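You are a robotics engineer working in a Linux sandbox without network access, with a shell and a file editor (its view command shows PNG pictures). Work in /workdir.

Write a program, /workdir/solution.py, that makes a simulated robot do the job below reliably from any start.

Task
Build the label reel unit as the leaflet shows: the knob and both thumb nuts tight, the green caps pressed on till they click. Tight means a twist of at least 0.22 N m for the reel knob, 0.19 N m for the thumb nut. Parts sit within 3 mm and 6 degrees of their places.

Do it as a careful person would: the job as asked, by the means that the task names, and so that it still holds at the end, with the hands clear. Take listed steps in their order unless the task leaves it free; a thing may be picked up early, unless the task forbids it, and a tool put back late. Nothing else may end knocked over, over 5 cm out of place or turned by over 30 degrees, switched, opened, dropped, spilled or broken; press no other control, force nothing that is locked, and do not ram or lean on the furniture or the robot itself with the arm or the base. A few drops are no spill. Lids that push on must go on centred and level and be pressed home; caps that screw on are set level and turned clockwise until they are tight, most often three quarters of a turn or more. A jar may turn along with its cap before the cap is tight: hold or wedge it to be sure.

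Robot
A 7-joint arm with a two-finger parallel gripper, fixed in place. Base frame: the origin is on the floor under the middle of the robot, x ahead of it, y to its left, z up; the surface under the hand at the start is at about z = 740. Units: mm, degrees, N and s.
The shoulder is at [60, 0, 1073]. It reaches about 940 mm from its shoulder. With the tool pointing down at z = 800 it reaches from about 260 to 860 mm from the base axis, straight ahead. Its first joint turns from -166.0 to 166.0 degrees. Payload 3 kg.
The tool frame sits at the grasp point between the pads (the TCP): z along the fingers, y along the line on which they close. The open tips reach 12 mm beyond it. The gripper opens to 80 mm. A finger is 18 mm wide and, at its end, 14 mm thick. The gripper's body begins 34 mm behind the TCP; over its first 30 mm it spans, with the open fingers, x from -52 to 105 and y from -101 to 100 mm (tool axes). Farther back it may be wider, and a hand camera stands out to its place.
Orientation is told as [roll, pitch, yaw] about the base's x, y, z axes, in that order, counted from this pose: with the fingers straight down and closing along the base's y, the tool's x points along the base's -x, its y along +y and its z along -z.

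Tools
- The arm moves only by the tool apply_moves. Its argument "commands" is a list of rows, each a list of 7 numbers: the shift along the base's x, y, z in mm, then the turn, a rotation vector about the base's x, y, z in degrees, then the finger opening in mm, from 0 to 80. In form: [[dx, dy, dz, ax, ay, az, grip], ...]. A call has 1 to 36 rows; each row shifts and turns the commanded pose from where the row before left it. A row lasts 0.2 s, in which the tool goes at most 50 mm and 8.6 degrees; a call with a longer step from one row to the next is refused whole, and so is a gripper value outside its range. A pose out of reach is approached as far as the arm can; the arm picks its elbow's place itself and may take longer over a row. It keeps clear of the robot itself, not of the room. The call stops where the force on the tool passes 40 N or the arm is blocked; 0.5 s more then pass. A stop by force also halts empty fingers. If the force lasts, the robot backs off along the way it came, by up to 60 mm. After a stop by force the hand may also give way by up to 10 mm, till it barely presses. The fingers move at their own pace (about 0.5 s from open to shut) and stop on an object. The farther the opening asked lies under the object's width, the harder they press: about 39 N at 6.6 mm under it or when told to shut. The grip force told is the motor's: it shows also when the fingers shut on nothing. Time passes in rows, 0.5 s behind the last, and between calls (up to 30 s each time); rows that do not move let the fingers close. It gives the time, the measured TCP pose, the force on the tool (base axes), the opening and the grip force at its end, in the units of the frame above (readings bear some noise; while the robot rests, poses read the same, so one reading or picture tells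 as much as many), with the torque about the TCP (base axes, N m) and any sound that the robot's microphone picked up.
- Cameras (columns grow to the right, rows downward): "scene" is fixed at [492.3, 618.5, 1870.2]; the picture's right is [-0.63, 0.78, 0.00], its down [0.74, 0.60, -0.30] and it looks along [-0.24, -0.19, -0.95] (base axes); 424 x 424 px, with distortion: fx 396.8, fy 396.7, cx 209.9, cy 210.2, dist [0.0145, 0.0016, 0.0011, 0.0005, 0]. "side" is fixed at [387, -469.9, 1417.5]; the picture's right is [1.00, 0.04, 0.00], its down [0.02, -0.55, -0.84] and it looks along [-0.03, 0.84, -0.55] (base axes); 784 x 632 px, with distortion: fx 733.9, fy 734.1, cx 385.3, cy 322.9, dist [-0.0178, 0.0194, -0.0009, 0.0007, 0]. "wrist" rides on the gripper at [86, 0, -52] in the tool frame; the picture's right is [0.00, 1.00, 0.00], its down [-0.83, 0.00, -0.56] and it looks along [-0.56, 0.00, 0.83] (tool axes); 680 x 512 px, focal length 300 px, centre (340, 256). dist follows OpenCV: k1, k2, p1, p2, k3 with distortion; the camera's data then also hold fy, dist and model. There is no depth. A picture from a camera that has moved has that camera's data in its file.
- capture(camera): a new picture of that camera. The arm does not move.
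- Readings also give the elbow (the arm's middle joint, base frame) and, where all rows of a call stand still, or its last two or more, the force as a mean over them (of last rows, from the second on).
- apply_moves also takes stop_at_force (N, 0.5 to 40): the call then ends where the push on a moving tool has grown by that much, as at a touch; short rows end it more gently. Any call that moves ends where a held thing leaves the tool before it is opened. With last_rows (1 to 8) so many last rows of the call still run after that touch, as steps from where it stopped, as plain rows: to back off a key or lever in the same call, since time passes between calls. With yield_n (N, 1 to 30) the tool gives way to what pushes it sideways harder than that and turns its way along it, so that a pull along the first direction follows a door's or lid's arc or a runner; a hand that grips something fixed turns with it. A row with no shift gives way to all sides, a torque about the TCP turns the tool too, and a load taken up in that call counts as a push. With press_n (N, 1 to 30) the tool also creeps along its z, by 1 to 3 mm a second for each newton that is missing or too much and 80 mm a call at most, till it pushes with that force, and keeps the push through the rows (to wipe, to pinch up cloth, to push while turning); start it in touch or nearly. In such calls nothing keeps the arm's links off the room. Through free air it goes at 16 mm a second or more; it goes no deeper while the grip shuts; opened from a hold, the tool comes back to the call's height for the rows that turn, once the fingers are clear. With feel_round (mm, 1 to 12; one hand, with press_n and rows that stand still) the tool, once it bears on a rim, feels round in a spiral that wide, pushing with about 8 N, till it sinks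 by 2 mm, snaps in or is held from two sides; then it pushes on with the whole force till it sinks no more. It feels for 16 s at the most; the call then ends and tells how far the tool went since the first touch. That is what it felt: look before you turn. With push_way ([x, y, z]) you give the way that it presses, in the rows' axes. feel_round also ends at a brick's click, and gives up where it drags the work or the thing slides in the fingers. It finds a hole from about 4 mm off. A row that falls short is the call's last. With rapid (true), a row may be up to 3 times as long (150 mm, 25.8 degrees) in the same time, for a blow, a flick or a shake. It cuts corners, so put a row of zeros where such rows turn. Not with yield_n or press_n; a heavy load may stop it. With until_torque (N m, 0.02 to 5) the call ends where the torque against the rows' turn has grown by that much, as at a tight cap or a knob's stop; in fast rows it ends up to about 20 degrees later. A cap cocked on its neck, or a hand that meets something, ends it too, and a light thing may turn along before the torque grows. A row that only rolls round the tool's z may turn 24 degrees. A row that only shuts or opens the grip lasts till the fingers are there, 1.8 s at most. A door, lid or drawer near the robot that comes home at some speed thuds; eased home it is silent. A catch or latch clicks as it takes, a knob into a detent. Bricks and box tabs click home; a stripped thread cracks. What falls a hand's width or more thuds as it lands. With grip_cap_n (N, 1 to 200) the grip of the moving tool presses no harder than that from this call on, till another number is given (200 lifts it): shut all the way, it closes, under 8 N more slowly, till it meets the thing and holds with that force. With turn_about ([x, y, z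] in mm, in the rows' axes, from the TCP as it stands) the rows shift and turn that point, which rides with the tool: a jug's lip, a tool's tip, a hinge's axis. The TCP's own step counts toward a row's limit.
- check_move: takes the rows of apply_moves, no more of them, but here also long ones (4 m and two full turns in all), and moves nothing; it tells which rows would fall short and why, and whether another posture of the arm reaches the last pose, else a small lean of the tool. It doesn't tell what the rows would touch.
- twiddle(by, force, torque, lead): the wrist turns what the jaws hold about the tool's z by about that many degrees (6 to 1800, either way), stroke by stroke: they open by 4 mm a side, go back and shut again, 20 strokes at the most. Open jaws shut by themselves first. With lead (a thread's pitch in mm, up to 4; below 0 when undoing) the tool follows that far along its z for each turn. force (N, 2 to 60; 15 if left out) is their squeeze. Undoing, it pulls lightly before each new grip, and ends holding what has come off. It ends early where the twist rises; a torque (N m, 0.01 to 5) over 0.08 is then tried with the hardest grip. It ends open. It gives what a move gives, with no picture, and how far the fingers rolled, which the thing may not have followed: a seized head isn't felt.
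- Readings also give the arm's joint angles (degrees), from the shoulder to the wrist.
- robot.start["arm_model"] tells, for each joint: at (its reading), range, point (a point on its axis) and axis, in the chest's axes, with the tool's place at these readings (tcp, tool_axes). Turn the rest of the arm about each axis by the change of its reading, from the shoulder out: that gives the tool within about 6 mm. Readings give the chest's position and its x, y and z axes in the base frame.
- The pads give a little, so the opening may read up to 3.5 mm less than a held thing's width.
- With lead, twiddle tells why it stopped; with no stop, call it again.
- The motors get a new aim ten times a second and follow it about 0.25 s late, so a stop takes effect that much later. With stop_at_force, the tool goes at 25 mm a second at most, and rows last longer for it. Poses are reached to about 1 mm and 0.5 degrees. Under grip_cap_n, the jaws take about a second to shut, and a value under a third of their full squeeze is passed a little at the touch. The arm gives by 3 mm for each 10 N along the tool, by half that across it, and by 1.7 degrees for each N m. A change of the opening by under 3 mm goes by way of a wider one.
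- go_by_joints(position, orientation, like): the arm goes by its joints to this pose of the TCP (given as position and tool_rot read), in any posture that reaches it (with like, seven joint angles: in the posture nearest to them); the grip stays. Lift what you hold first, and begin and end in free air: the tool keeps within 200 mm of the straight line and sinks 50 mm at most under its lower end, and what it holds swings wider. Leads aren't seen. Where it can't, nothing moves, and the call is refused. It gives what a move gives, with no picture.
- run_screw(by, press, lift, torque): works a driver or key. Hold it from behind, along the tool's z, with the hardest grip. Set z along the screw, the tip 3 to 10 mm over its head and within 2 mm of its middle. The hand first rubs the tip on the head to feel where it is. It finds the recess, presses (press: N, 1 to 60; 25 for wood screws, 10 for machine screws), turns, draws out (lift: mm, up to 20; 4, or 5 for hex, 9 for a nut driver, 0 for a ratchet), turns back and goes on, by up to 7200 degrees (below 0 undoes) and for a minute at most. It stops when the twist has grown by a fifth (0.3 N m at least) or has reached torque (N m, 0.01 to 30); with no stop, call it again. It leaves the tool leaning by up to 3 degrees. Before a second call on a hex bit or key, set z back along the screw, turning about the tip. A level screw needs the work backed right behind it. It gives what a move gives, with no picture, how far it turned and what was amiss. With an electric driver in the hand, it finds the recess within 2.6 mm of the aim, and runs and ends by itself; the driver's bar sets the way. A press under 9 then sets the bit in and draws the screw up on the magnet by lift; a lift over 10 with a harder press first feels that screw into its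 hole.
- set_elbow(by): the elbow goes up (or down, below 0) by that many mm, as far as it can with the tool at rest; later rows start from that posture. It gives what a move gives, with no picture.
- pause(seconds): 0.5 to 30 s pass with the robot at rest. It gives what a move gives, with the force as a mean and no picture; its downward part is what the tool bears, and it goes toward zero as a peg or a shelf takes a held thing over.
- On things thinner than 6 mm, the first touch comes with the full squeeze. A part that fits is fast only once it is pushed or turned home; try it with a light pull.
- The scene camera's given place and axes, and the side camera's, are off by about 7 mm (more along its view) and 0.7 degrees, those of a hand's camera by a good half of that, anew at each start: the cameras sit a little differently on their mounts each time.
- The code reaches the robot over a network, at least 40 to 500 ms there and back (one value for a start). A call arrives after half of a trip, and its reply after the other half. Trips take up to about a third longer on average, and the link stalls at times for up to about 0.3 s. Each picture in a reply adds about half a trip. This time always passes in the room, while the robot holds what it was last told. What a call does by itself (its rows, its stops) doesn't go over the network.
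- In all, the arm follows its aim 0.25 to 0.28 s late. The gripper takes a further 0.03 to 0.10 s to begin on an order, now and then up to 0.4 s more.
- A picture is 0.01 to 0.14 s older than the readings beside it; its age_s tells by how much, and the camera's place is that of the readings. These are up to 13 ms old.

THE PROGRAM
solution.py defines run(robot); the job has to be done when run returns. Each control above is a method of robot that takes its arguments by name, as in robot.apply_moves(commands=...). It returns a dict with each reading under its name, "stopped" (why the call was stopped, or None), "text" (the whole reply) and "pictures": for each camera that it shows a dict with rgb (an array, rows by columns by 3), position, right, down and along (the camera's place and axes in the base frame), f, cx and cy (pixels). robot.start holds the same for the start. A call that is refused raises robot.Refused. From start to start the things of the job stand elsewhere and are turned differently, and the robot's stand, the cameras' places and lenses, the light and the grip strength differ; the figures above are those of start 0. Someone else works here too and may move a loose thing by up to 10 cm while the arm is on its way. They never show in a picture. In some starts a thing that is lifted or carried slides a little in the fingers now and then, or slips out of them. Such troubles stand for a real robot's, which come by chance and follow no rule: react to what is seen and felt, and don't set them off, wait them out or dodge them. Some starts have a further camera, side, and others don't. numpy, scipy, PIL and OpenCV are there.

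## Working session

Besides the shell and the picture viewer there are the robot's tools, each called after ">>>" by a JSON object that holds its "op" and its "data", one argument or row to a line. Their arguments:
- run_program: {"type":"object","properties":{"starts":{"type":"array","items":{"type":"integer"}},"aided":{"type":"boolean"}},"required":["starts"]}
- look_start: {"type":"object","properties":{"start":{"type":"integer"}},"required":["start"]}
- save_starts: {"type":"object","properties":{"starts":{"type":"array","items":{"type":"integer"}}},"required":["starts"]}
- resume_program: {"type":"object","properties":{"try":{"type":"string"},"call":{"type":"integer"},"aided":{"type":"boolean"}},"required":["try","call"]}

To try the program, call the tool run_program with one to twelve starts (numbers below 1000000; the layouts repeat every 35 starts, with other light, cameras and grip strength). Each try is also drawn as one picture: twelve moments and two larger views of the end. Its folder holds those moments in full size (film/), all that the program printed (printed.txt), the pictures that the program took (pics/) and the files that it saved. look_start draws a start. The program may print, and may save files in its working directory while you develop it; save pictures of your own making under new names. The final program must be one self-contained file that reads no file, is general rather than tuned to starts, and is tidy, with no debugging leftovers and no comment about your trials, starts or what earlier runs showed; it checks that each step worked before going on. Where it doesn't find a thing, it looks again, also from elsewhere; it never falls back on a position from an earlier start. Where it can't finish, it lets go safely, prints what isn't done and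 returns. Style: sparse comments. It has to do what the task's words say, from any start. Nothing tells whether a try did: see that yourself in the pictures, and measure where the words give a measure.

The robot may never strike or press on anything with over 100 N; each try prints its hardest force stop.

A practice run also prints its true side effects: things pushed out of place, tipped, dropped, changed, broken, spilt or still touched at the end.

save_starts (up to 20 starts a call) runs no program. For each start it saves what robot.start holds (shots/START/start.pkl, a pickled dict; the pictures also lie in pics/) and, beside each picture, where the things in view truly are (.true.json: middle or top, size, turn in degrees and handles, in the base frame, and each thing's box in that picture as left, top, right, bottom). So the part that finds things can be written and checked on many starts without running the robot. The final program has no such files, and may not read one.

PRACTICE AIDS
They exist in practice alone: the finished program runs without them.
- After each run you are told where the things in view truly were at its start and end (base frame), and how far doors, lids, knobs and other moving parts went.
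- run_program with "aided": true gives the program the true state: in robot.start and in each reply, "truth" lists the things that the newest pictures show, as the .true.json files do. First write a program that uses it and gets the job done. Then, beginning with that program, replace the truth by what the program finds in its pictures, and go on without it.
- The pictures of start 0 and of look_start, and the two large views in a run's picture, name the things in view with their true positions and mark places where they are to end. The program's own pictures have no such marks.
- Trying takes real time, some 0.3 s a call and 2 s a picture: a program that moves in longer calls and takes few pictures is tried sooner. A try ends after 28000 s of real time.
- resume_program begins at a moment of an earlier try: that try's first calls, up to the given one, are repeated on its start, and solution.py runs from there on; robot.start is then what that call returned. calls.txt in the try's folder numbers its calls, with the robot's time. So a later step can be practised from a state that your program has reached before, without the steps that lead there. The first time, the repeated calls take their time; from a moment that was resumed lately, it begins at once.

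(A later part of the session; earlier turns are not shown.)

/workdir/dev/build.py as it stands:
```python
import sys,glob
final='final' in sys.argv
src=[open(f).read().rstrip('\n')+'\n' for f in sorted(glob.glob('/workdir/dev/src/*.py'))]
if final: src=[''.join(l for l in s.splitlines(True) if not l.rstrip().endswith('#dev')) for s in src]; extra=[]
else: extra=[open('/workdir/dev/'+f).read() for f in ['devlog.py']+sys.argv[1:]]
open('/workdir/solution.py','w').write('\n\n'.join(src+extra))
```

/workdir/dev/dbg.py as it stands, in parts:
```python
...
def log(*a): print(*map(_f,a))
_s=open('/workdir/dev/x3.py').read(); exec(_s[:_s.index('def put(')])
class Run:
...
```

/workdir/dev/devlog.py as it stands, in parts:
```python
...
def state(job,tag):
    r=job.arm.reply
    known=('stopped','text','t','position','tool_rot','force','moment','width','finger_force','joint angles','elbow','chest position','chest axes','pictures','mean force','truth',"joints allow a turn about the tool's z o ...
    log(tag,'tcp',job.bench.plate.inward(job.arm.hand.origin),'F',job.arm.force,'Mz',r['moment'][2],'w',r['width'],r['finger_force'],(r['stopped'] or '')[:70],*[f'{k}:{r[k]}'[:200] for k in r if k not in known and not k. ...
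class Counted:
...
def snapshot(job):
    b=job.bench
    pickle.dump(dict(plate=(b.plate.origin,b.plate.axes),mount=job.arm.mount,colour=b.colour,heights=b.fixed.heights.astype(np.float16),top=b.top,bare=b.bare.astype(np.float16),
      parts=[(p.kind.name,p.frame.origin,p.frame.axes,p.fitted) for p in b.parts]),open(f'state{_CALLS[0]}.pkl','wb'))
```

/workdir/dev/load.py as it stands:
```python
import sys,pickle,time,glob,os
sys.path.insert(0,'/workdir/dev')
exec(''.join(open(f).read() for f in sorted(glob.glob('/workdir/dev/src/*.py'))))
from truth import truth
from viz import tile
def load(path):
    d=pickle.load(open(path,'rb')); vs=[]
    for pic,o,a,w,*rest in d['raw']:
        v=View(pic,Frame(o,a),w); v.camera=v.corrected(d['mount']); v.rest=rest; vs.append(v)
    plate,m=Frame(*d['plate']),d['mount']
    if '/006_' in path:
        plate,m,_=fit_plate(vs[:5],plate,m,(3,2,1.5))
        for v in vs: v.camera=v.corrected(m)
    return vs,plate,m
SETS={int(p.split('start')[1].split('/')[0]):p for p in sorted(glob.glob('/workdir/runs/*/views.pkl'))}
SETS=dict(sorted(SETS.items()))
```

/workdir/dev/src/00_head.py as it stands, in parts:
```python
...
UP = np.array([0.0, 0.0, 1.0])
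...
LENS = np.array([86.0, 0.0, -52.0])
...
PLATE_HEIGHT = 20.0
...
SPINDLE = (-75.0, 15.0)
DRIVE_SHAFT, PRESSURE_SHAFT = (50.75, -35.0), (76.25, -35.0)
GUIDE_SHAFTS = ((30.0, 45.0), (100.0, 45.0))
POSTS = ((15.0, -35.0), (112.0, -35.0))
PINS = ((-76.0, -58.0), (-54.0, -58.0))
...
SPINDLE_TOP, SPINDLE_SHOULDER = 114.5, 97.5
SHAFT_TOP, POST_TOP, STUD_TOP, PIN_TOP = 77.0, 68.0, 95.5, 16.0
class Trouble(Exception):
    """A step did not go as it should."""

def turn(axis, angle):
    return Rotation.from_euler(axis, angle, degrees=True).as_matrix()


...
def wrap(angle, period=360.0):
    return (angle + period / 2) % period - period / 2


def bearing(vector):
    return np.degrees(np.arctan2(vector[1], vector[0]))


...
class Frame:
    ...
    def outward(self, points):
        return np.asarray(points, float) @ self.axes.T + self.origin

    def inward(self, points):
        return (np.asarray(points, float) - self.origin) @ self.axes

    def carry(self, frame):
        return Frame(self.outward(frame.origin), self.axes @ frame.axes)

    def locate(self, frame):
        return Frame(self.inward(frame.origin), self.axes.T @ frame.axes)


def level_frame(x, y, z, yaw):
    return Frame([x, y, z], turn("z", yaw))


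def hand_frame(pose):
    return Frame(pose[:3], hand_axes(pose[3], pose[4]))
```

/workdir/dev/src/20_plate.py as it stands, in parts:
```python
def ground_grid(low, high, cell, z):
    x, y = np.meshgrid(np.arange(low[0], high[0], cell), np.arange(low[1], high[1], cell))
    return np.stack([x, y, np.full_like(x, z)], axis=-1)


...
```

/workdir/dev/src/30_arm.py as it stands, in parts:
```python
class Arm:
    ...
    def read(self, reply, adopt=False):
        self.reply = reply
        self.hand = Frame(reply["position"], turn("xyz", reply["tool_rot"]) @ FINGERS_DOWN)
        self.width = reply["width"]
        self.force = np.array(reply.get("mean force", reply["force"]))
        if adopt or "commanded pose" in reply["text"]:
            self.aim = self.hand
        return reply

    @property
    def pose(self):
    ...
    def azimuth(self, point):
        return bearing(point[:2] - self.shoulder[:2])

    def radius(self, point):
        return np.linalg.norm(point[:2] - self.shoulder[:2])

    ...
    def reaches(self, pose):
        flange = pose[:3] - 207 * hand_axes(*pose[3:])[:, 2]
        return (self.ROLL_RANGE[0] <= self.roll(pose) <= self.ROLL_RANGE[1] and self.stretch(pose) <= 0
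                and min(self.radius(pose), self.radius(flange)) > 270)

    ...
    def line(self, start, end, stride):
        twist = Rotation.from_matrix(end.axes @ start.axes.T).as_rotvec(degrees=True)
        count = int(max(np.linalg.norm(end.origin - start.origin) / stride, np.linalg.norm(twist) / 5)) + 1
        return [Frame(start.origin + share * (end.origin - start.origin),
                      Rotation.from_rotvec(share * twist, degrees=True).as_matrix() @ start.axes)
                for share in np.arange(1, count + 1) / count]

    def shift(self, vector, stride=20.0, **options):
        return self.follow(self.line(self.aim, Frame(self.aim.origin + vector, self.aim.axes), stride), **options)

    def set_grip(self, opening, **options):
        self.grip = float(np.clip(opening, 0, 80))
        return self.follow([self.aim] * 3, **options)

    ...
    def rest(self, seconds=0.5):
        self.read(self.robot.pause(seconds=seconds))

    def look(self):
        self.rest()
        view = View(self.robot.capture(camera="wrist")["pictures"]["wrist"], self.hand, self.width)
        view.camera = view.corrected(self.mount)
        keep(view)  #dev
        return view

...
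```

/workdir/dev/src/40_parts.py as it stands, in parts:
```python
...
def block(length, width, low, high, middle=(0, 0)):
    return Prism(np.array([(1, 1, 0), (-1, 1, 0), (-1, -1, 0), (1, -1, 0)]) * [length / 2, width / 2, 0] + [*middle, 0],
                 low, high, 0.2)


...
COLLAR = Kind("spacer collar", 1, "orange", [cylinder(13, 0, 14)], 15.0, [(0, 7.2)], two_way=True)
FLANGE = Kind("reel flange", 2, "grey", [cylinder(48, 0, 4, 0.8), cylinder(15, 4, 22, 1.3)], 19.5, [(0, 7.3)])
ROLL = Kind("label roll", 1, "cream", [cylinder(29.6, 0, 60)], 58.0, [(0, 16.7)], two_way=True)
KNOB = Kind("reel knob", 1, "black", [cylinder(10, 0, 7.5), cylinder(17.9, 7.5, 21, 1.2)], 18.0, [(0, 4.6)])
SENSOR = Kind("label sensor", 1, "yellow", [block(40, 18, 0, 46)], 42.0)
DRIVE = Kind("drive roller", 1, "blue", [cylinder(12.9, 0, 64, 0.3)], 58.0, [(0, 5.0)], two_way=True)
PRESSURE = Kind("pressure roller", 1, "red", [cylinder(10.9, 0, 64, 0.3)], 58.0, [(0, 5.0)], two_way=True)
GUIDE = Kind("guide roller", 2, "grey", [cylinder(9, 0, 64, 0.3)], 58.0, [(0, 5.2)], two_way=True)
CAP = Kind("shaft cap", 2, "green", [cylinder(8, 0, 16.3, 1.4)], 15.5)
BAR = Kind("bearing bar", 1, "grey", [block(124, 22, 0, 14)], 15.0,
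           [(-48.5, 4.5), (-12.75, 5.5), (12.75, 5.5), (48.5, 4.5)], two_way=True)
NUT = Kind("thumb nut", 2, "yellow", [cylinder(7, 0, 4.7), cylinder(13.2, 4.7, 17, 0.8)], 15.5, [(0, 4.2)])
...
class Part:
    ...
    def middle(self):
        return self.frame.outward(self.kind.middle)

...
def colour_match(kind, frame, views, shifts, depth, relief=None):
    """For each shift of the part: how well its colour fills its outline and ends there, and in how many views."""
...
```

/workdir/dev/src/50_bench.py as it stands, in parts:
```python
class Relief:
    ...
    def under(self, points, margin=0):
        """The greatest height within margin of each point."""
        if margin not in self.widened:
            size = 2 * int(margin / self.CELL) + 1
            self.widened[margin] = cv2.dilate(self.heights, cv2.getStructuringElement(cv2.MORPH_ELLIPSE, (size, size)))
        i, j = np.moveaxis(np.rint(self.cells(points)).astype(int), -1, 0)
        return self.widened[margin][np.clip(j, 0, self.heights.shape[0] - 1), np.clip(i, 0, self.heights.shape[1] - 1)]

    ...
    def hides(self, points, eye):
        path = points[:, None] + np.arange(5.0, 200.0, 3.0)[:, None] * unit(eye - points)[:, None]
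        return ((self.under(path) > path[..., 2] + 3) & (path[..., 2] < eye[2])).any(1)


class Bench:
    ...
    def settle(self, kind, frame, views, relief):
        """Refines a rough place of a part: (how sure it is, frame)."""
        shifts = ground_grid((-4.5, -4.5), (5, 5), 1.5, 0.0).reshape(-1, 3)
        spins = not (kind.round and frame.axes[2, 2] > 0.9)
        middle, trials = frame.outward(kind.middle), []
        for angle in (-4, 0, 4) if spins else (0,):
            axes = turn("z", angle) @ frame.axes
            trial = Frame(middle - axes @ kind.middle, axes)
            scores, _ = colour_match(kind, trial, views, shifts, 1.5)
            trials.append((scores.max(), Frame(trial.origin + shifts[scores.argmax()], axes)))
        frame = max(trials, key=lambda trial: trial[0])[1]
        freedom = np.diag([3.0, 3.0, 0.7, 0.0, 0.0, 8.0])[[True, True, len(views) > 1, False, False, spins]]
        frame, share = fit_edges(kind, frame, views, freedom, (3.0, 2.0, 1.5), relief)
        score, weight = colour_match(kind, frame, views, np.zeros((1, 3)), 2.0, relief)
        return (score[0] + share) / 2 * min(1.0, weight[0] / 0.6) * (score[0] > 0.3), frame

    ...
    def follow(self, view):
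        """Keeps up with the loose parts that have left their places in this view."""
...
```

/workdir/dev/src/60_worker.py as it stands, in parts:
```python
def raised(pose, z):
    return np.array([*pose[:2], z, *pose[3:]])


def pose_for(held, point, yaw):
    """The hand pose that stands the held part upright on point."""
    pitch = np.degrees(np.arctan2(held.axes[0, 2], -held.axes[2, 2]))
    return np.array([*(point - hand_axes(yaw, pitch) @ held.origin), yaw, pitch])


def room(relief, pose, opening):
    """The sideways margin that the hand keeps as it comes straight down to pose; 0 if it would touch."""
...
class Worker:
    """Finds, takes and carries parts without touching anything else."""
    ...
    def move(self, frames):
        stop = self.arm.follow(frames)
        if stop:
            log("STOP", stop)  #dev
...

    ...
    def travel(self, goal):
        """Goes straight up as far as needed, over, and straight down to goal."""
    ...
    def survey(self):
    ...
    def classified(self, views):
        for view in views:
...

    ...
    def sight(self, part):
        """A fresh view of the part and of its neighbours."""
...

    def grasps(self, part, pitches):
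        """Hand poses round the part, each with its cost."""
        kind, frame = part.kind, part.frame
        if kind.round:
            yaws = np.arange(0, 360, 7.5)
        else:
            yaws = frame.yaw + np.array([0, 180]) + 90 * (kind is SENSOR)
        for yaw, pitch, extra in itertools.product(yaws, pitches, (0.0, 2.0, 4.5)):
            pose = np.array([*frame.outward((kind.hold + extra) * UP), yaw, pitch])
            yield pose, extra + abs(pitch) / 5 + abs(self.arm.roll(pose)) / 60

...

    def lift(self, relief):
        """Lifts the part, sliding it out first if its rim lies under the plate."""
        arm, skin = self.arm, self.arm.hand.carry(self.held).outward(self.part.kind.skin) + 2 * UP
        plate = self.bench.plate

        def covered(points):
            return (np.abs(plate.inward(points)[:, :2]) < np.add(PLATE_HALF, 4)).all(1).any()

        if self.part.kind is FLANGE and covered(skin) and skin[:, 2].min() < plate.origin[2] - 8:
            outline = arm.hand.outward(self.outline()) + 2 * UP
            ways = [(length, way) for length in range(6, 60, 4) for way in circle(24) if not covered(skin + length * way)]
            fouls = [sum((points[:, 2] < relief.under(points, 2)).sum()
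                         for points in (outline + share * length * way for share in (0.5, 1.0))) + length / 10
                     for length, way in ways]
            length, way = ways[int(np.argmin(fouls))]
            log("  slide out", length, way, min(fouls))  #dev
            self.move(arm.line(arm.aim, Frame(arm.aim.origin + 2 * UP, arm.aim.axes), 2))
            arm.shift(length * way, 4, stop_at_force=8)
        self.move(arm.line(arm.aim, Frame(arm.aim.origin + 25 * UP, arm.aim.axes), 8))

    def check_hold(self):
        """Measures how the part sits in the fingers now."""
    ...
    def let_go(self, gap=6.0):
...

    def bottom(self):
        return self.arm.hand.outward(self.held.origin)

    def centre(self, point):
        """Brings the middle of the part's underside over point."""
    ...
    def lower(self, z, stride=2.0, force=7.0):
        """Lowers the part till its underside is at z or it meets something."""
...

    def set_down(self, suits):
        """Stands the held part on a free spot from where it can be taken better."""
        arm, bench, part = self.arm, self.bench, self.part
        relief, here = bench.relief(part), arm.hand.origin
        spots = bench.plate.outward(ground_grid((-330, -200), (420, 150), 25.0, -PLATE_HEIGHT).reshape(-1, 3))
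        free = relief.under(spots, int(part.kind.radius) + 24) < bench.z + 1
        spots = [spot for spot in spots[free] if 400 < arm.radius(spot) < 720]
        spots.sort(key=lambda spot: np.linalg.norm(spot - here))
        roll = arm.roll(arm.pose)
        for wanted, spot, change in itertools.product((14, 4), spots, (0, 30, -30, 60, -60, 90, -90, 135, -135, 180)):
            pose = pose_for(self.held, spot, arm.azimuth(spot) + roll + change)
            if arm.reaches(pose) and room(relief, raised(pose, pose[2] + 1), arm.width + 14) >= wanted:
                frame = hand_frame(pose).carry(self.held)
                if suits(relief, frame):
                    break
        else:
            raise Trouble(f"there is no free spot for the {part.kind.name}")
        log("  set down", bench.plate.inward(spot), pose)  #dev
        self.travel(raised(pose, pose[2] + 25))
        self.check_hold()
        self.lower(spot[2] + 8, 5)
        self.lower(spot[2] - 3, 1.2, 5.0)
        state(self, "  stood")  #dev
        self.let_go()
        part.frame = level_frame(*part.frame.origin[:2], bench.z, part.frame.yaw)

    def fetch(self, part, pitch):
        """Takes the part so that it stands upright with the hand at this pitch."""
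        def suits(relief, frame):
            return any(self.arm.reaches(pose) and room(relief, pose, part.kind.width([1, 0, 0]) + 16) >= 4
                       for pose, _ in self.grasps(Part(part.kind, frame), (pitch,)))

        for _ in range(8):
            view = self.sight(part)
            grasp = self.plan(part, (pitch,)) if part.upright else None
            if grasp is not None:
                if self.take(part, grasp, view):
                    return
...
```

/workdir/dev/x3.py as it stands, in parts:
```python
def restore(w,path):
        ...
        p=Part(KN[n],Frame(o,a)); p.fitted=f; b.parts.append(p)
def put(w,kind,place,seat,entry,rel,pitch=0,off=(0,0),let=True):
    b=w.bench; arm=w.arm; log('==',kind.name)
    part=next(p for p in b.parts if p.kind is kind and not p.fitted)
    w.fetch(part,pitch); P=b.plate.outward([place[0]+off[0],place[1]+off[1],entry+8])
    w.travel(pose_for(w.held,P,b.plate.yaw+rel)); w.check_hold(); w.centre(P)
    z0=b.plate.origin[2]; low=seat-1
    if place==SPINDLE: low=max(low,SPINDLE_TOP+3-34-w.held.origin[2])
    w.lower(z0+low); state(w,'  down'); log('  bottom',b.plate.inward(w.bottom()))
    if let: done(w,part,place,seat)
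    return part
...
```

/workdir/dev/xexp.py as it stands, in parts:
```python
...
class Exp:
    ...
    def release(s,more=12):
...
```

View /workdir/dev/t.png

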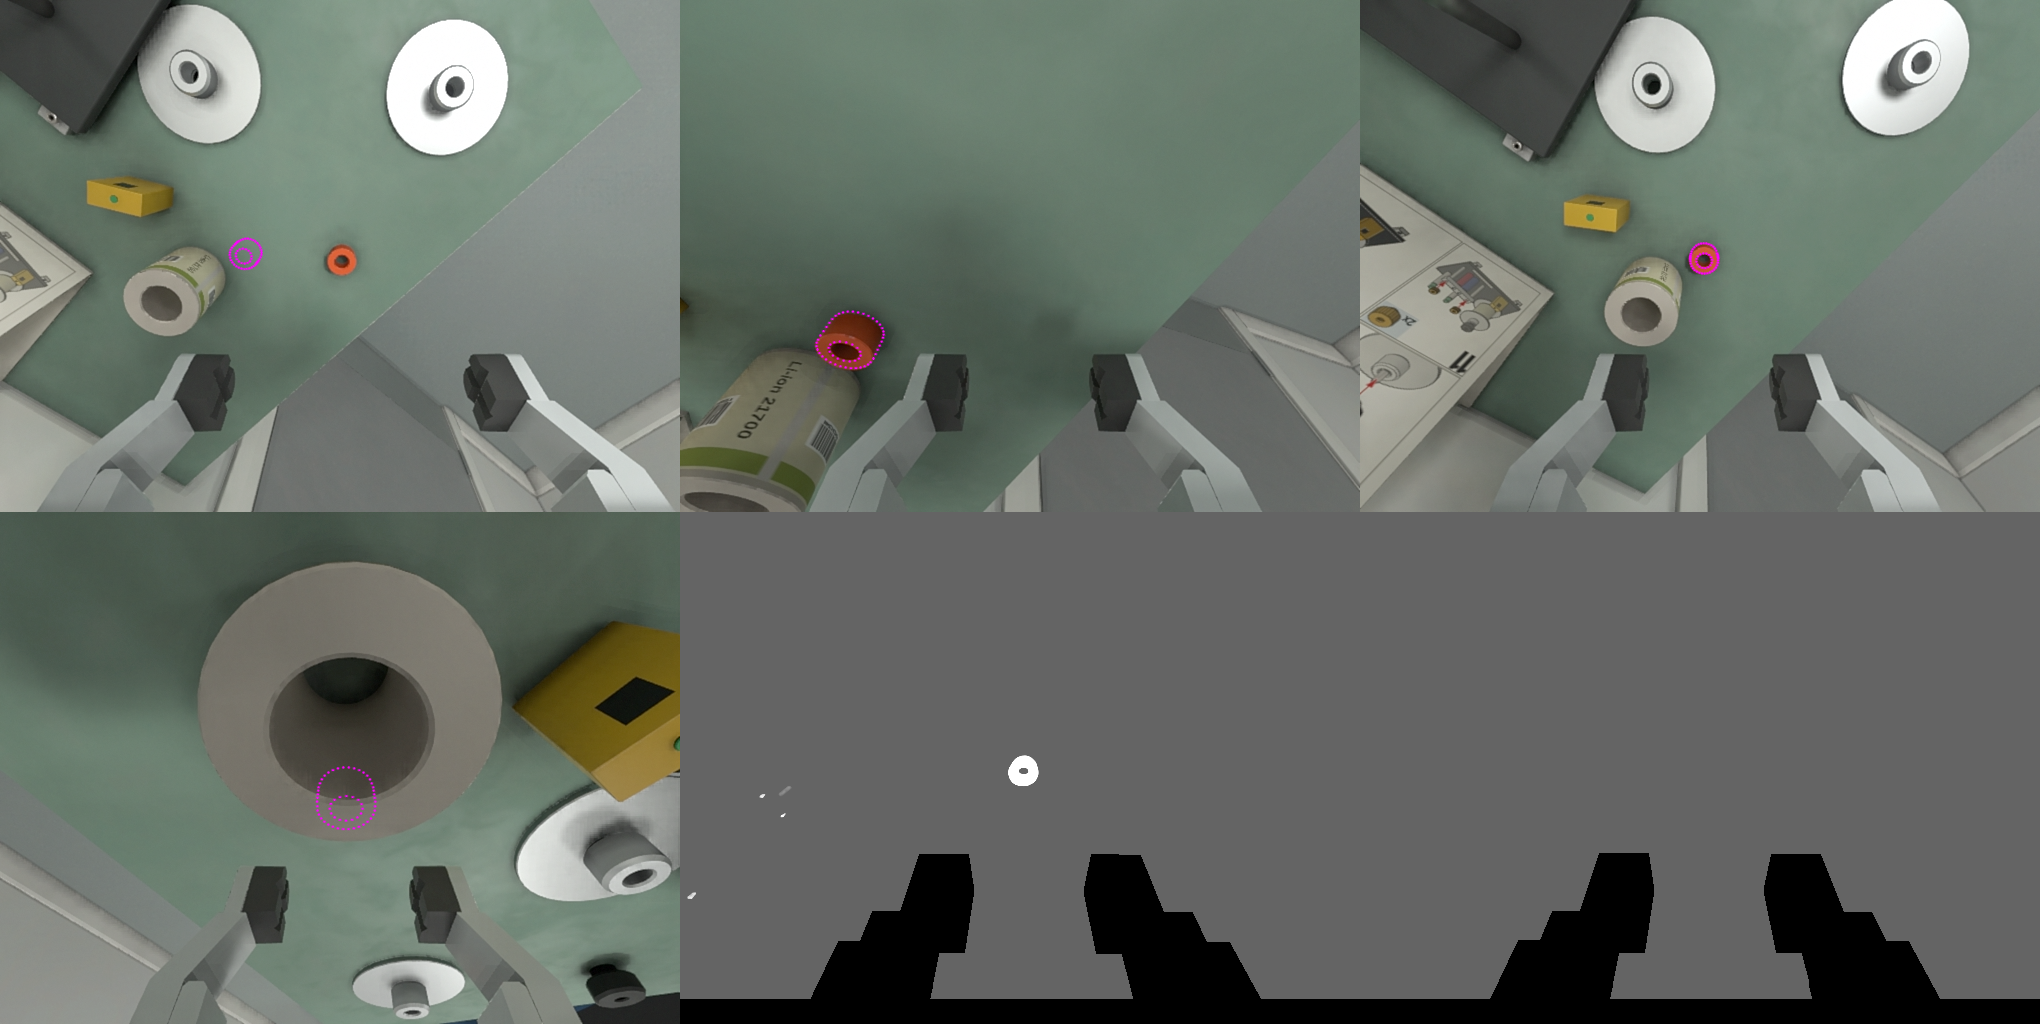

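```bash
cd /workdir/dev
python3 - <<'E'
s=open('/workdir/dev/src/60_worker.py').read()
a=s.index('    def grasps(self'); b=s.index('    def lift(self')
s=s[:a]+'''    def grasps(self, part):
        """Hand poses round the part, each with its cost and with the part's place in the hand."""
        kind, frame = part.kind, part.frame
        yaws = np.arange(0, 360, 7.5) if kind.round else frame.yaw + np.array([0, 180]) + 90 * (kind is SENSOR)
        for yaw, pitch, extra in itertools.product(yaws, np.arange(-35, 46, 5.0), (0.0, 2.0, 4.5)):
            pose = np.array([*frame.outward((kind.hold + extra) * UP), yaw, pitch])
            if self.arm.reaches(pose):
                yield pose, extra + abs(pitch) / 6 + abs(self.arm.roll(pose)) / 60

    @staticmethod
    def in_hand(part, hand):
        """The part's frame in the hand, with the turn that its symmetry leaves free taken out."""
        held = hand.locate(part.frame)
        spin = 90 - bearing(held.axes[1])
        if not part.kind.round:
            spin = 90 * round(spin / 90) // 180 * 180
        return Frame(held.origin, held.axes @ turn("z", -spin))

    def plan(self, part, suits, relief):
        """The best grasp as (cost, pose, opening, direct); direct tells that it will do for fitting the part."""
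        best = (np.inf, None, None, False)
        for pose, cost in sorted(self.grasps(part), key=lambda grasp: grasp[1]):
            if cost >= best[0]:
                break
            hand = hand_frame(pose)
            width = part.kind.width(hand.axes[:, 1] @ part.frame.axes)
            for gap, penalty in ((8, 0), (4, 4)):
                opening = min(width + 2 * gap, 80)
                total = cost + penalty + {0: np.inf, 2: 13, 4: 5, 8: 1.5, 14: 0}[room(relief, pose, opening)]
                if total < best[0]:
                    direct = part.upright and suits(self.in_hand(part, hand))
                    total += 12 * (not direct) + 3 * relief.hides(part.middle[None], hand.outward(LENS) + 40 * UP)[0]
                    best = min(best, (total, pose, opening, direct), key=lambda grasp: grasp[0])
        return best

    def close_look(self, part, pose, view, relief):
        """Measures the part's place from above the grasp; tells whether it is still there."""
        arm, bench, kind = self.arm, self.bench, part.kind
        outline = part.frame.outward(kind.corners)
        for lift in (40, 70, 110):
            if relief.hides(outline + UP, hand_frame(pose).outward(LENS) + lift * UP).mean() < 0.4:
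                break
        self.travel(raised(pose, pose[2] + lift))
        close, = self.classified([arm.look()])
        before = part.frame
        bench.follow(close)
        if part.missing or np.linalg.norm(part.frame.origin - before.origin) > 8:
            return False
        _, seen = colour_match(kind, part.frame, [close], np.zeros((1, 3)), 2.0, relief)
        sure, frame = bench.settle(kind, part.frame, [close] if seen[0] > 0.6 else [view], relief)
        log("  near", sure, seen[0], frame.origin - before.origin, frame.origin[2] - bench.z)  #dev
        part.frame, part.missing = frame, sure < 0.45
        return not part.missing

    def take(self, part, pose, opening, view):
        """Grips the part and lifts it; tells whether that worked."""
        arm, kind, planned = self.arm, part.kind, part.frame
        arm.grip = opening
        if not self.close_look(part, pose, view, self.bench.relief(part)):
            return False
        relief = self.bench.relief(part)
        spin = 0 if kind.round and part.upright else Frame([0, 0, 0], part.frame.axes @ planned.axes.T).yaw
        pose = np.array([*(part.middle + turn("z", spin) @ (pose[:3] - planned.outward(kind.middle))), pose[3] + spin, pose[4]])
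        if not room(relief, raised(pose, pose[2] + 1), opening):
            return False
        above, close = (hand_frame(raised(pose, pose[2] + lift)) for lift in (32, 5))
        self.move(arm.line(arm.aim, above, 10))
        stop = arm.follow(arm.line(above, close, 4) + arm.line(close, hand_frame(pose), 1.5), stop_at_force=7)
        if stop and arm.hand.origin[2] > pose[2] + 2.5:
            state(self, "  BLOCKED")  #dev
            arm.shift(40 * UP)
            return False
        if stop:
            arm.shift(1.5 * UP)
        arm.set_grip(0, grip_cap_n=self.SQUEEZE)
        arm.rest()
        width = kind.width(arm.hand.axes[:, 1] @ part.frame.axes)
        log("  grip", arm.width, "of", width, arm.reply["finger_force"], "at", arm.hand.origin - pose[:3], "F", arm.force)  #dev
        if not -4.5 < arm.width - width < 1.5:
            arm.set_grip(opening)
            arm.shift(40 * UP)
            return False
        self.part, self.held = part, self.in_hand(part, arm.hand)
        self.held.origin[1] -= self.held.outward(kind.middle)[1]
        self.lift(relief)
        return True

'''+s[b:]
a=s.index('    def set_down(self')
s=s[:a]+'''    def set_down(self, suits):
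        """Stands the held part on a free spot from where it can be taken better."""
        arm, bench, part = self.arm, self.bench, self.part
        relief, here, roll = bench.relief(part), arm.hand.origin, arm.roll(arm.pose)
        spots = bench.plate.outward(ground_grid((-330, -200), (420, 150), 25.0, -PLATE_HEIGHT).reshape(-1, 3))
        free = relief.under(spots, int(part.kind.radius) + 24) < bench.z + 1
        spots = sorted((spot for spot in spots[free] if 400 < arm.radius(spot) < 740), key=lambda spot: np.linalg.norm(spot - here))
        for wanted, spot, change in itertools.product((8, 2), spots, (0, 45, -45, 90, -90, 135, -135, 180)):
            pose = pose_for(self.held, spot, arm.azimuth(spot) + roll + change)
            if arm.reaches(pose) and room(relief, raised(pose, pose[2] + 4), arm.width + 14) >= wanted:
                if self.plan(Part(part.kind, hand_frame(pose).carry(self.held)), suits, relief)[0] < 17 - wanted:
                    break
        else:
            raise Trouble(f"there is no free spot for the {part.kind.name}")
        log("  set down", bench.plate.inward(spot), pose)  #dev
        self.travel(raised(pose, pose[2] + 25))
        self.check_hold()
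        self.lower(spot[2] + 6, 4)
        self.lower(spot[2] - 3, 1.2, 5.0)
        state(self, "  stood")  #dev
        self.let_go()
        part.frame = level_frame(*part.frame.origin[:2], bench.z, part.frame.yaw)

    def fetch(self, part, suits):
        """Takes the part in a way that suits, if need be after standing it somewhere else."""
        for _ in range(8):
            view = self.sight(part)
            cost, pose, opening, direct = self.plan(part, suits, self.bench.relief(part))
            if pose is None:
                raise Trouble(f"the hand cannot get at the {part.kind.name}")
            log("  plan", cost, self.bench.plate.inward(pose[:3]), "pitch", pose[4], "roll", self.arm.roll(pose), opening, direct)  #dev
            if self.take(part, pose, opening, view):
                if direct:
                    return
                self.set_down(suits)
        raise Trouble(f"the {part.kind.name} could not be taken")
'''
open('/workdir/dev/src/60_worker.py','w').write(s)
s=open('/workdir/dev/src/50_bench.py').read()
s=s.replace("freedom = np.diag([3.0, 3.0, 0.7, 0.0, 0.0, 8.0])[[True, True, len(views) > 1, False, False, spins]]","freedom = np.diag([3.0, 3.0, 0.0, 0.0, 0.0, 8.0])[[True, True, False, False, False, spins]]")
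open('/workdir/dev/src/50_bench.py','w').write(s)
E
python3 - <<'E'
exec(open('/workdir/dev/dbg.py').read())
# check in_hand canonicalisation
for kind,py,hy,p in((COLLAR,33,100,20),(COLLAR,-120,10,-30),(BAR,20,20,0),(BAR,20,200,10),(BAR,21,200,10),(BAR,19,200,10),(SENSOR,20,110,-20),(SENSOR,20,290,-20),(SENSOR,21,290,-20),(SENSOR,19,290,-20)):
    h=Worker.in_hand(Part(kind,level_frame(0,0,0,py)),hand_frame(np.array([0,0,15,hy,p]))); print(kind.name,h.origin,h.axes[:,0],h.axes[:,1],pose_for(h,np.zeros(3),hy))
E
```

```text
spacer collar [-5.13  0.   14.1 ] [-0.94  0.   -0.34] [ 0.  1. -0.] [ -0.  -0.  15. 100.  20.]
spacer collar [ 7.5   0.   12.99] [-0.87 -0.    0.5 ] [-0.  1.  0.] [ -0.   0.  15.  10. -30.]
bearing bar [ 0.  0. 15.] [-1. -0.  0.] [0. 1. 0.] [ 0.  0. 15. 20.  0.]
bearing bar [-2.6  -0.   14.77] [-0.98  0.   -0.17] [0. 1. 0.] [ -0.   0.  15. 200.  10.]
bearing bar [-2.6  -0.   14.77] [-0.98  0.02 -0.17] [0.02 1.   0.  ] [ -0.   0.  15. 200.  10.]
bearing bar [-2.6  -0.   14.77] [-0.98 -0.02 -0.17] [-0.02  1.   -0.  ] [ -0.   0.  15. 200.  10.]
label sensor [ 5.13  0.   14.1 ] [-0.  1.  0.] [ 0.94  0.   -0.34] [ -0.   0.  15. 110. -20.]
label sensor [ 5.13  0.   14.1 ] [-0.  1.  0.] [ 0.94  0.   -0.34] [  0.  -0.  15. 290. -20.]
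label sensor [ 5.13  0.   14.1 ] [ 0.02  1.   -0.01] [ 0.94 -0.02 -0.34] [ -0.  -0.  15. 290. -20.]
label sensor [ 5.13  0.   14.1 ] [-0.02  1.    0.01] [ 0.94  0.02 -0.34] [ -0.  -0.  15. 290. -20.]
```

```bash
cd /workdir/dev; python3 - <<'E'
s=open('/workdir/dev/src/60_worker.py').read()
s=s.replace("spin = 90 * round(spin / 90) // 180 * 180","spin -= round(spin / 90) % 2 * 90")
s=s.replace(" + np.array([0, 180]) + 90 * (kind is SENSOR)"," + np.array([0, 180])")
open('/workdir/dev/src/60_worker.py','w').write(s)
s=open('/workdir/dev/src/40_parts.py').read()
s=s.replace("[block(40, 18, 0, 46)]","[block(18, 40, 0, 46)]")
open('/workdir/dev/src/40_parts.py','w').write(s)
E
cat > src/70_build.py <<'E'
class Seat:
    """A part's place on the plate. The part meets its shaft at height entry and may be let go at height release."""

    def __init__(self, kind, place, height, entry, release=None, yaw=0.0):
        self.kind, self.place, self.height, self.entry, self.yaw = kind, place, height, entry, yaw
        self.release = height if release is None else release


STEPS = (
    Seat(COLLAR, SPINDLE, 0.0, SPINDLE_TOP, 78.0),
    Seat(FLANGE, SPINDLE, 14.0, SPINDLE_TOP, 74.0),
    Seat(ROLL, SPINDLE, 18.0, SPINDLE_TOP, 30.0),
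    Seat(FLANGE, SPINDLE, 78.0, SPINDLE_TOP),
    Seat(KNOB, SPINDLE, 100.0, SPINDLE_TOP),
    Seat(PRESSURE, PRESSURE_SHAFT, 2.5, SHAFT_TOP, 6.0),
    Seat(DRIVE, DRIVE_SHAFT, 2.5, SHAFT_TOP, 6.0),
    Seat(SENSOR, np.mean(PINS, axis=0), 0.0, PIN_TOP, yaw=90.0),
    *(Seat(GUIDE, place, 2.5, SHAFT_TOP, 6.0) for place in GUIDE_SHAFTS),
    *(Seat(CAP, place, 67.0, SHAFT_TOP) for place in GUIDE_SHAFTS),
    Seat(BAR, np.mean(POSTS, axis=0), POST_TOP, STUD_TOP),
    *(Seat(NUT, place, POST_TOP + 14, STUD_TOP) for place in POSTS),
)


class Builder(Worker):
    """Puts the parts in their places."""

    def point(self, seat, height):
        return self.bench.plate.outward([*seat.place, height])

    def approach(self, seat, held, relief):
        """The best yaw for putting the held part in its place, and how low the hand can take it; None if there is none."""
        kind, plate, options = seat.kind, self.bench.plate, []
        opening = kind.width([0, 1, 0]) + 10
        for change in np.arange(-180, 180, 15) if kind.round else (0, 180):
            yaw = plate.yaw + seat.yaw + change
            pose = pose_for(held, self.point(seat, seat.release), yaw)
            if self.arm.reaches(pose) and self.arm.reaches(raised(pose, pose[2] + seat.entry - seat.release + 10)):
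                margin = room(relief, pose, opening)
                if margin >= 4:
                    options.append((abs(wrap(yaw - plate.yaw - 90)) / 30 - min(margin, 8), yaw))
        if not options:
            return None
        yaw, lowest = min(options)[1], seat.release
        while lowest > seat.height and room(relief, pose_for(held, self.point(seat, lowest - 2), yaw), opening) >= 4:
            lowest -= 2
        return yaw, max(lowest, seat.height)

    def suits(self, seat):
        """Makes the test of whether a hold will do for this seat."""
        relief, verdicts = self.bench.relief(), {}

        def test(held):
            pitch = pose_for(held, np.zeros(3), 0.0)[4]
            key = (round(pitch), round(held.origin[2]), round(held.axes[1, 1]))
            if key not in verdicts:
                level = abs(pitch) < (4 if seat.kind in (KNOB, NUT, CAP) else 36)
                verdicts[key] = level and key[2] == 1 and self.approach(seat, held, relief) is not None
            return verdicts[key]

        return test
E
python3 - <<'E'
s=open('/workdir/dev/x3.py').read()
s=s[:s.index('def put(')]+'''def put(w,n,off=(0,0),let=True):
    seat=STEPS[n]; kind=seat.kind; b=w.bench; arm=w.arm; log('==',kind.name)
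    part=next(p for p in b.parts if p.kind is kind and not p.fitted)
    w.fetch(part,w.suits(seat)); P=w.point(seat,seat.entry+8)+[*off,0]
    yaw,low=w.approach(seat,w.held,b.relief(part)); log('  approach',yaw-b.plate.yaw,low)
    w.travel(pose_for(w.held,P,yaw)); w.check_hold(); w.centre(P)
    w.lower(b.plate.origin[2]+low-(2 if low==seat.height else 0)); state(w,'  down'); log('  bottom',b.plate.inward(w.bottom()))
    if let: done(w,part,seat)
    return part
def done(w,part,seat):
    if w.part: w.let_go(4)
    part.frame=w.bench.plate.carry(level_frame(*seat.place,seat.height,seat.yaw)); part.fitted=True; w.arm.look(); snapshot(w)
def run(robot):
    w=Builder(Counted(robot))
    try:
        w.survey(); snapshot(w)
        for n in range(4): put(w,n)
        p=put(w,4,let=False); snapshot(w)
        for k in range(3):
            w.arm.read(w.robot.twiddle(by=720,force=15,torque=0.3,lead=1.25),adopt=True); state(w,'  twiddle')
        w.part=None; w.arm.grip=60; w.arm.shift(30*UP,10); done(w,p,STEPS[4])
        for n in range(5,10): put(w,n)
        p=put(w,10,let=False); snapshot(w)
    except Exception: log(traceback.format_exc())
'''
open('/workdir/dev/x3.py','w').write(s)
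E
python3 build.py x3.py
```

```text
(no output)
```

>>> {"op": "run_program", "data": {
  "starts": [0]
}}

```text
start 0: the program ran to its end; ended at 290 s after 122 calls; force stops 0; side effects: none; picture: runs/011_start0/film.png
truly, at the start (base frame, mm): spacer collar middle [70.0, 741.0, 747.0], turned -79.0 degrees; reel flange middle [179.0, 589.0, 751.0], turned 164.0 degrees; reel flange middle [-16.0, 602.0, 751.0], turned 156.0 degrees; small label roll middle [214.0, 757.0, 770.0], turned -132.0 degrees; label sensor middle [239.0, 676.0, 763.0], turned -16.0 degrees; drive roller middle [681.0, 366.0, 772.0], turned 87.0 degrees; pressure roller middle [610.0, 351.0, 772.0], turned 142.0 degrees; guide roller middle [535.0, 69.0, 772.0], turned 48.0 degrees; guide roller middle [475.0, 294.0, 772.0], turned 50.0 degrees; bearing bar middle [200.0, 374.0, 747.0], turned 173.0 degrees; reel knob middle [68.0, 467.0, 750.0], turned -62.0 degrees; thumb nut middle [278.0, 238.0, 748.0], turned -53.0 degrees; thumb nut middle [729.0, 267.0, 748.0], turned -153.0 degrees; shaft cap middle [522.0, 430.0, 748.0], turned 19.0 degrees; shaft cap middle [542.0, 209.0, 748.0], turned -158.0 degrees; small parts tray middle [436.0, 221.0, 744.0], turned -45.0 degrees
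truly, at the end (base frame, mm): spacer collar middle [272.0, 548.0, 767.0], turned -102.0 degrees; reel flange middle [272.0, 547.0, 785.0], turned 135.0 degrees; reel flange middle [-17.0, 601.0, 751.0], turned 155.0 degrees; small label roll middle [271.0, 547.0, 808.0], turned -162.0 degrees; label sensor middle [239.0, 676.0, 763.0], turned -16.0 degrees; drive roller middle [681.0, 366.0, 772.0], turned 87.0 degrees; pressure roller middle [610.0, 351.0, 772.0], turned 142.0 degrees; guide roller middle [535.0, 69.0, 772.0], turned 48.0 degrees; guide roller middle [475.0, 294.0, 772.0], turned 50.0 degrees; bearing bar middle [200.0, 374.0, 747.0], turned 173.0 degrees; reel knob middle [68.0, 467.0, 750.0], turned -62.0 degrees; thumb nut middle [278.0, 238.0, 748.0], turned -53.0 degrees; thumb nut middle [729.0, 267.0, 748.0], turned -153.0 degrees; shaft cap middle [522.0, 430.0, 748.0], turned 19.0 degrees; shaft cap middle [542.0, 209.0, 748.0], turned -158.0 degrees
```

```bash
cd /workdir; tail -n +18 runs/011_start0/log.txt | cut -c1-260
```

```text
37|78 == spacer collar
40|114   plan 0.36 [-354.6 9.2 -5.0] pitch 0.00 roll -21.80 42.08 True
43|121   near 0.96 1.00 [0.6 0.6 0.0] 0.00
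47|130   grip 24.90 of 26.10 27.20 at [-0.4 0.5 -0.2] F [-0.1 0.1 0.1]
48|132   approach 90.00 70.00
51|138   hold [0.3 -0.0 14.8] -> [-0.0 -0.0 14.9] turn -0.27 0.86 w 24.90
52|140   centred 1 [-0.2 -0.1]
53|146   down tcp [-74.9 15.1 86.4] F [0.4 0.7 1.2] Mz -0.05 w 24.90 27.30 
53|146   bottom [-74.8 14.8 71.6]
57|152 == reel flange
60|157   plan 1.40 [-169.6 -21.2 -0.5] pitch -5.00 roll 33.91 46.09 True
63|164   gone? reel flange [178.8 588.1 750.7] 0.02 0.71
63|164   find reel flange 0.67 0.67 [147.0 646.9 750.7] 
66|171   plan 0.12 [-233.6 -1.9 -0.5] pitch 0.00 roll -7.35 46.03 True
69|177   near 0.88 1.00 [1.4 -1.6 0.0] 0.00
73|186   grip 29.80 of 30.02 28.60 at [-1.0 -0.3 -0.2] F [-0.4 -0.4 0.1]
74|188   approach 90.00 66.00
77|194   hold [-0.6 0.0 19.3] -> [-0.3 -0.0 19.1] turn -0.62 0.70 w 29.80
81|201   centred 3 [1.1 0.3]
82|208   down tcp [-75.6 15.1 87.3] F [1.4 -1.3 0.0] Mz 0.01 w 29.80 28.30 
82|208   bottom [-75.7 15.8 68.0]
86|212 == label roll
89|218   plan 0.06 [-264.1 122.5 38.0] pitch 0.00 roll -3.57 75.25 True
92|224   near 0.94 1.00 [0.6 0.3 0.0] 0.00
96|233   grip 58.60 of 59.25 28.10 at [-0.7 -0.3 0.6] F [-0.7 0.0 -0.4]
97|235   approach 90.00 26.00
100|241   hold [-0.5 0.0 58.6] -> [-0.7 0.0 58.8] turn -0.30 0.93 w 58.60
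104|248   centred 3 [0.5 -0.6]
106|260   down tcp [-74.8 14.1 83.9] F [-0.2 0.5 -0.2] Mz 0.01 w 58.60 27.90 
106|260   bottom [-74.8 14.5 25.3]
110|264 == reel flange
113|271   plan 0.00 [-317.1 -149.9 -0.5] pitch 0.00 roll 0.23 46.03 True
116|277   near 0.89 1.00 [0.5 1.1 0.0] 0.00
120|286   grip 29.80 of 30.01 28.00 at [-0.3 -0.7 -0.8] F [0.1 -0.2 -0.3]
121|288   approach 90.00 78.00
122|290 STOP stopped in row 7: the held thing left the tool; the commanded pose is now the measured one
122|290 Traceback (most recent call last):
  File "solution.py", line 1318, in run
    for n in range(4): put(w,n)
                       ~~~^^^^^
  File "solution.py", line 1307, in put
    w.travel(pose_for(w.held,P,yaw)); w.check_hold(); w.centre(P)
    ~~~~~~~~^^^^^^^^^^^^^^^^^^^^^^^^
  File "solution.py", line 930, in travel
    self.move(frames + frames[-1:])
    ~~~~~~~~~^^^^^^^^^^^^^^^^^^^^^^
  File "solution.py", line 909, in move
    raise Trouble(f"the arm was stopped on its way ({stop})")
<run_path>.Trouble: the arm was stopped on its way (stopped in row 7: the held thing left the tool; the commanded pose is now the measured one)
```

```bash
cd /workdir/dev
python3 - <<'E'
s=open('/workdir/dev/src/00_head.py').read()
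s=s.replace('''def turn(axis''','''class Slipped(Trouble):
    """The part has left the fingers."""


def turn(axis''',1)
open('/workdir/dev/src/00_head.py','w').write(s)
s=open('/workdir/dev/src/30_arm.py').read()
s=s.replace('''                self.aim = self.hand
                return reply["stopped"]''','''                self.aim = self.hand
                if "left the tool" in reply["stopped"]:
                    raise Slipped("a part slipped out of the fingers")
                return reply["stopped"]''')
open('/workdir/dev/src/30_arm.py','w').write(s)
s=open('/workdir/dev/src/60_worker.py').read()
s=s.replace('''    def bottom(self):''','''    def lose(self, part):
        """Notes that the part has fallen from the hand."""
        place = self.arm.hand.origin
        log("  SLIPPED", self.arm.reply["stopped"], self.bench.plate.inward(place), self.arm.reply.get("sounds", ""))  #dev
        part.frame, part.missing = level_frame(*place[:2], self.bench.z, part.frame.yaw), True
        self.part = self.held = None
        self.arm.shift(30 * UP)
        self.arm.rest(2.0)

    def bottom(self):''')
open('/workdir/dev/src/60_worker.py','w').write(s)
s=open('/workdir/dev/x3.py').read()
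s=s.replace('''    w.fetch(part,w.suits(seat)); P=w.point(seat,seat.entry+8)+[*off,0]
    yaw,low=w.approach(seat,w.held,b.relief(part)); log('  approach',yaw-b.plate.yaw,low)
    w.travel(pose_for(w.held,P,yaw)); w.check_hold(); w.centre(P)
''','''    for k in range(4):
        try:
            w.fetch(part,w.suits(seat)); P=w.point(seat,seat.entry+8)+[*off,0]
            yaw,low=w.approach(seat,w.held,b.relief(part)); log('  approach',yaw-b.plate.yaw,low)
            w.travel(pose_for(w.held,P,yaw)); w.check_hold(); w.centre(P); break
        except Slipped: state(w,'  slip'); w.lose(part)
''')
open('/workdir/dev/x3.py','w').write(s)
E
python3 build.py x3.py
cat > /workdir/dev/lg.sh <<'E'
#!/bin/bash
# lg.sh RUN [from-pattern]
for d in /workdir/runs/$1*; do echo "#### $d"; sed -n "/${2:-==}/,\$p" $d/log.txt | grep -v '^ *[~^]*$' | cut -c1-${W:-200}; done
E
chmod +x lg.sh
```

```text
(no output)
```

>>> {"op": "run_program", "data": {
  "starts": [0]
}}

```text
start 0: the program ran to its end; ended at 973 s after 372 calls; force stops 1, the hardest at 40 N; side effects: lu cap1 is still touched; picture: runs/012_start0/film.png
truly, at the start (base frame, mm): spacer collar middle [70.0, 741.0, 747.0], turned -79.0 degrees; reel flange middle [179.0, 589.0, 751.0], turned 164.0 degrees; reel flange middle [-16.0, 602.0, 751.0], turned 156.0 degrees; small label roll middle [214.0, 757.0, 770.0], turned -132.0 degrees; label sensor middle [239.0, 676.0, 763.0], turned -16.0 degrees; drive roller middle [681.0, 366.0, 772.0], turned 87.0 degrees; pressure roller middle [610.0, 351.0, 772.0], turned 142.0 degrees; guide roller middle [535.0, 69.0, 772.0], turned 48.0 degrees; guide roller middle [475.0, 294.0, 772.0], turned 50.0 degrees; bearing bar middle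 [200.0, 374.0, 747.0], turned 173.0 degrees; reel knob middle [68.0, 467.0, 750.0], turned -62.0 degrees; thumb nut middle [278.0, 238.0, 748.0], turned -53.0 degrees; thumb nut middle [729.0, 267.0, 748.0], turned -153.0 degrees; shaft cap middle [522.0, 430.0, 748.0], turned 19.0 degrees; shaft cap middle [542.0, 209.0, 748.0], turned -158.0 degrees; small parts tray middle [436.0, 221.0, 744.0], turned -45.0 degrees
truly, at the end (base frame, mm): spacer collar middle [272.0, 547.0, 767.0], turned -111.0 degrees; reel flange middle [271.0, 547.0, 785.0], turned 97.0 degrees; reel flange middle [271.0, 547.0, 849.0], turned 89.0 degrees; small label roll middle [271.0, 546.0, 808.0], turned -161.0 degrees; label sensor middle [227.0, 488.0, 783.0], turned 135.0 degrees; drive roller middle [325.0, 423.0, 794.0], turned 28.0 degrees; pressure roller middle [343.0, 405.0, 794.0], turned -119.0 degrees; guide roller middle [367.0, 494.0, 794.0], turned 72.0 degrees; guide roller middle [417.0, 445.0, 794.0], turned 58.0 degrees; bearing bar middle [200.0, 374.0, 747.0], turned 173.0 degrees; reel knob middle [272.0, 547.0, 870.0], turned -109.0 degrees; thumb nut middle [278.0, 238.0, 748.0], turned -53.0 degrees; thumb nut middle [729.0, 267.0, 748.0], turned -153.0 degrees; shaft cap middle [366.0, 495.0, 843.0], turned 109.0 degrees; shaft cap middle [542.0, 209.0, 748.0], turned -158.0 degrees; leaflet middle [524.0, 661.0, 873.0], turned -48.0 degrees
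```

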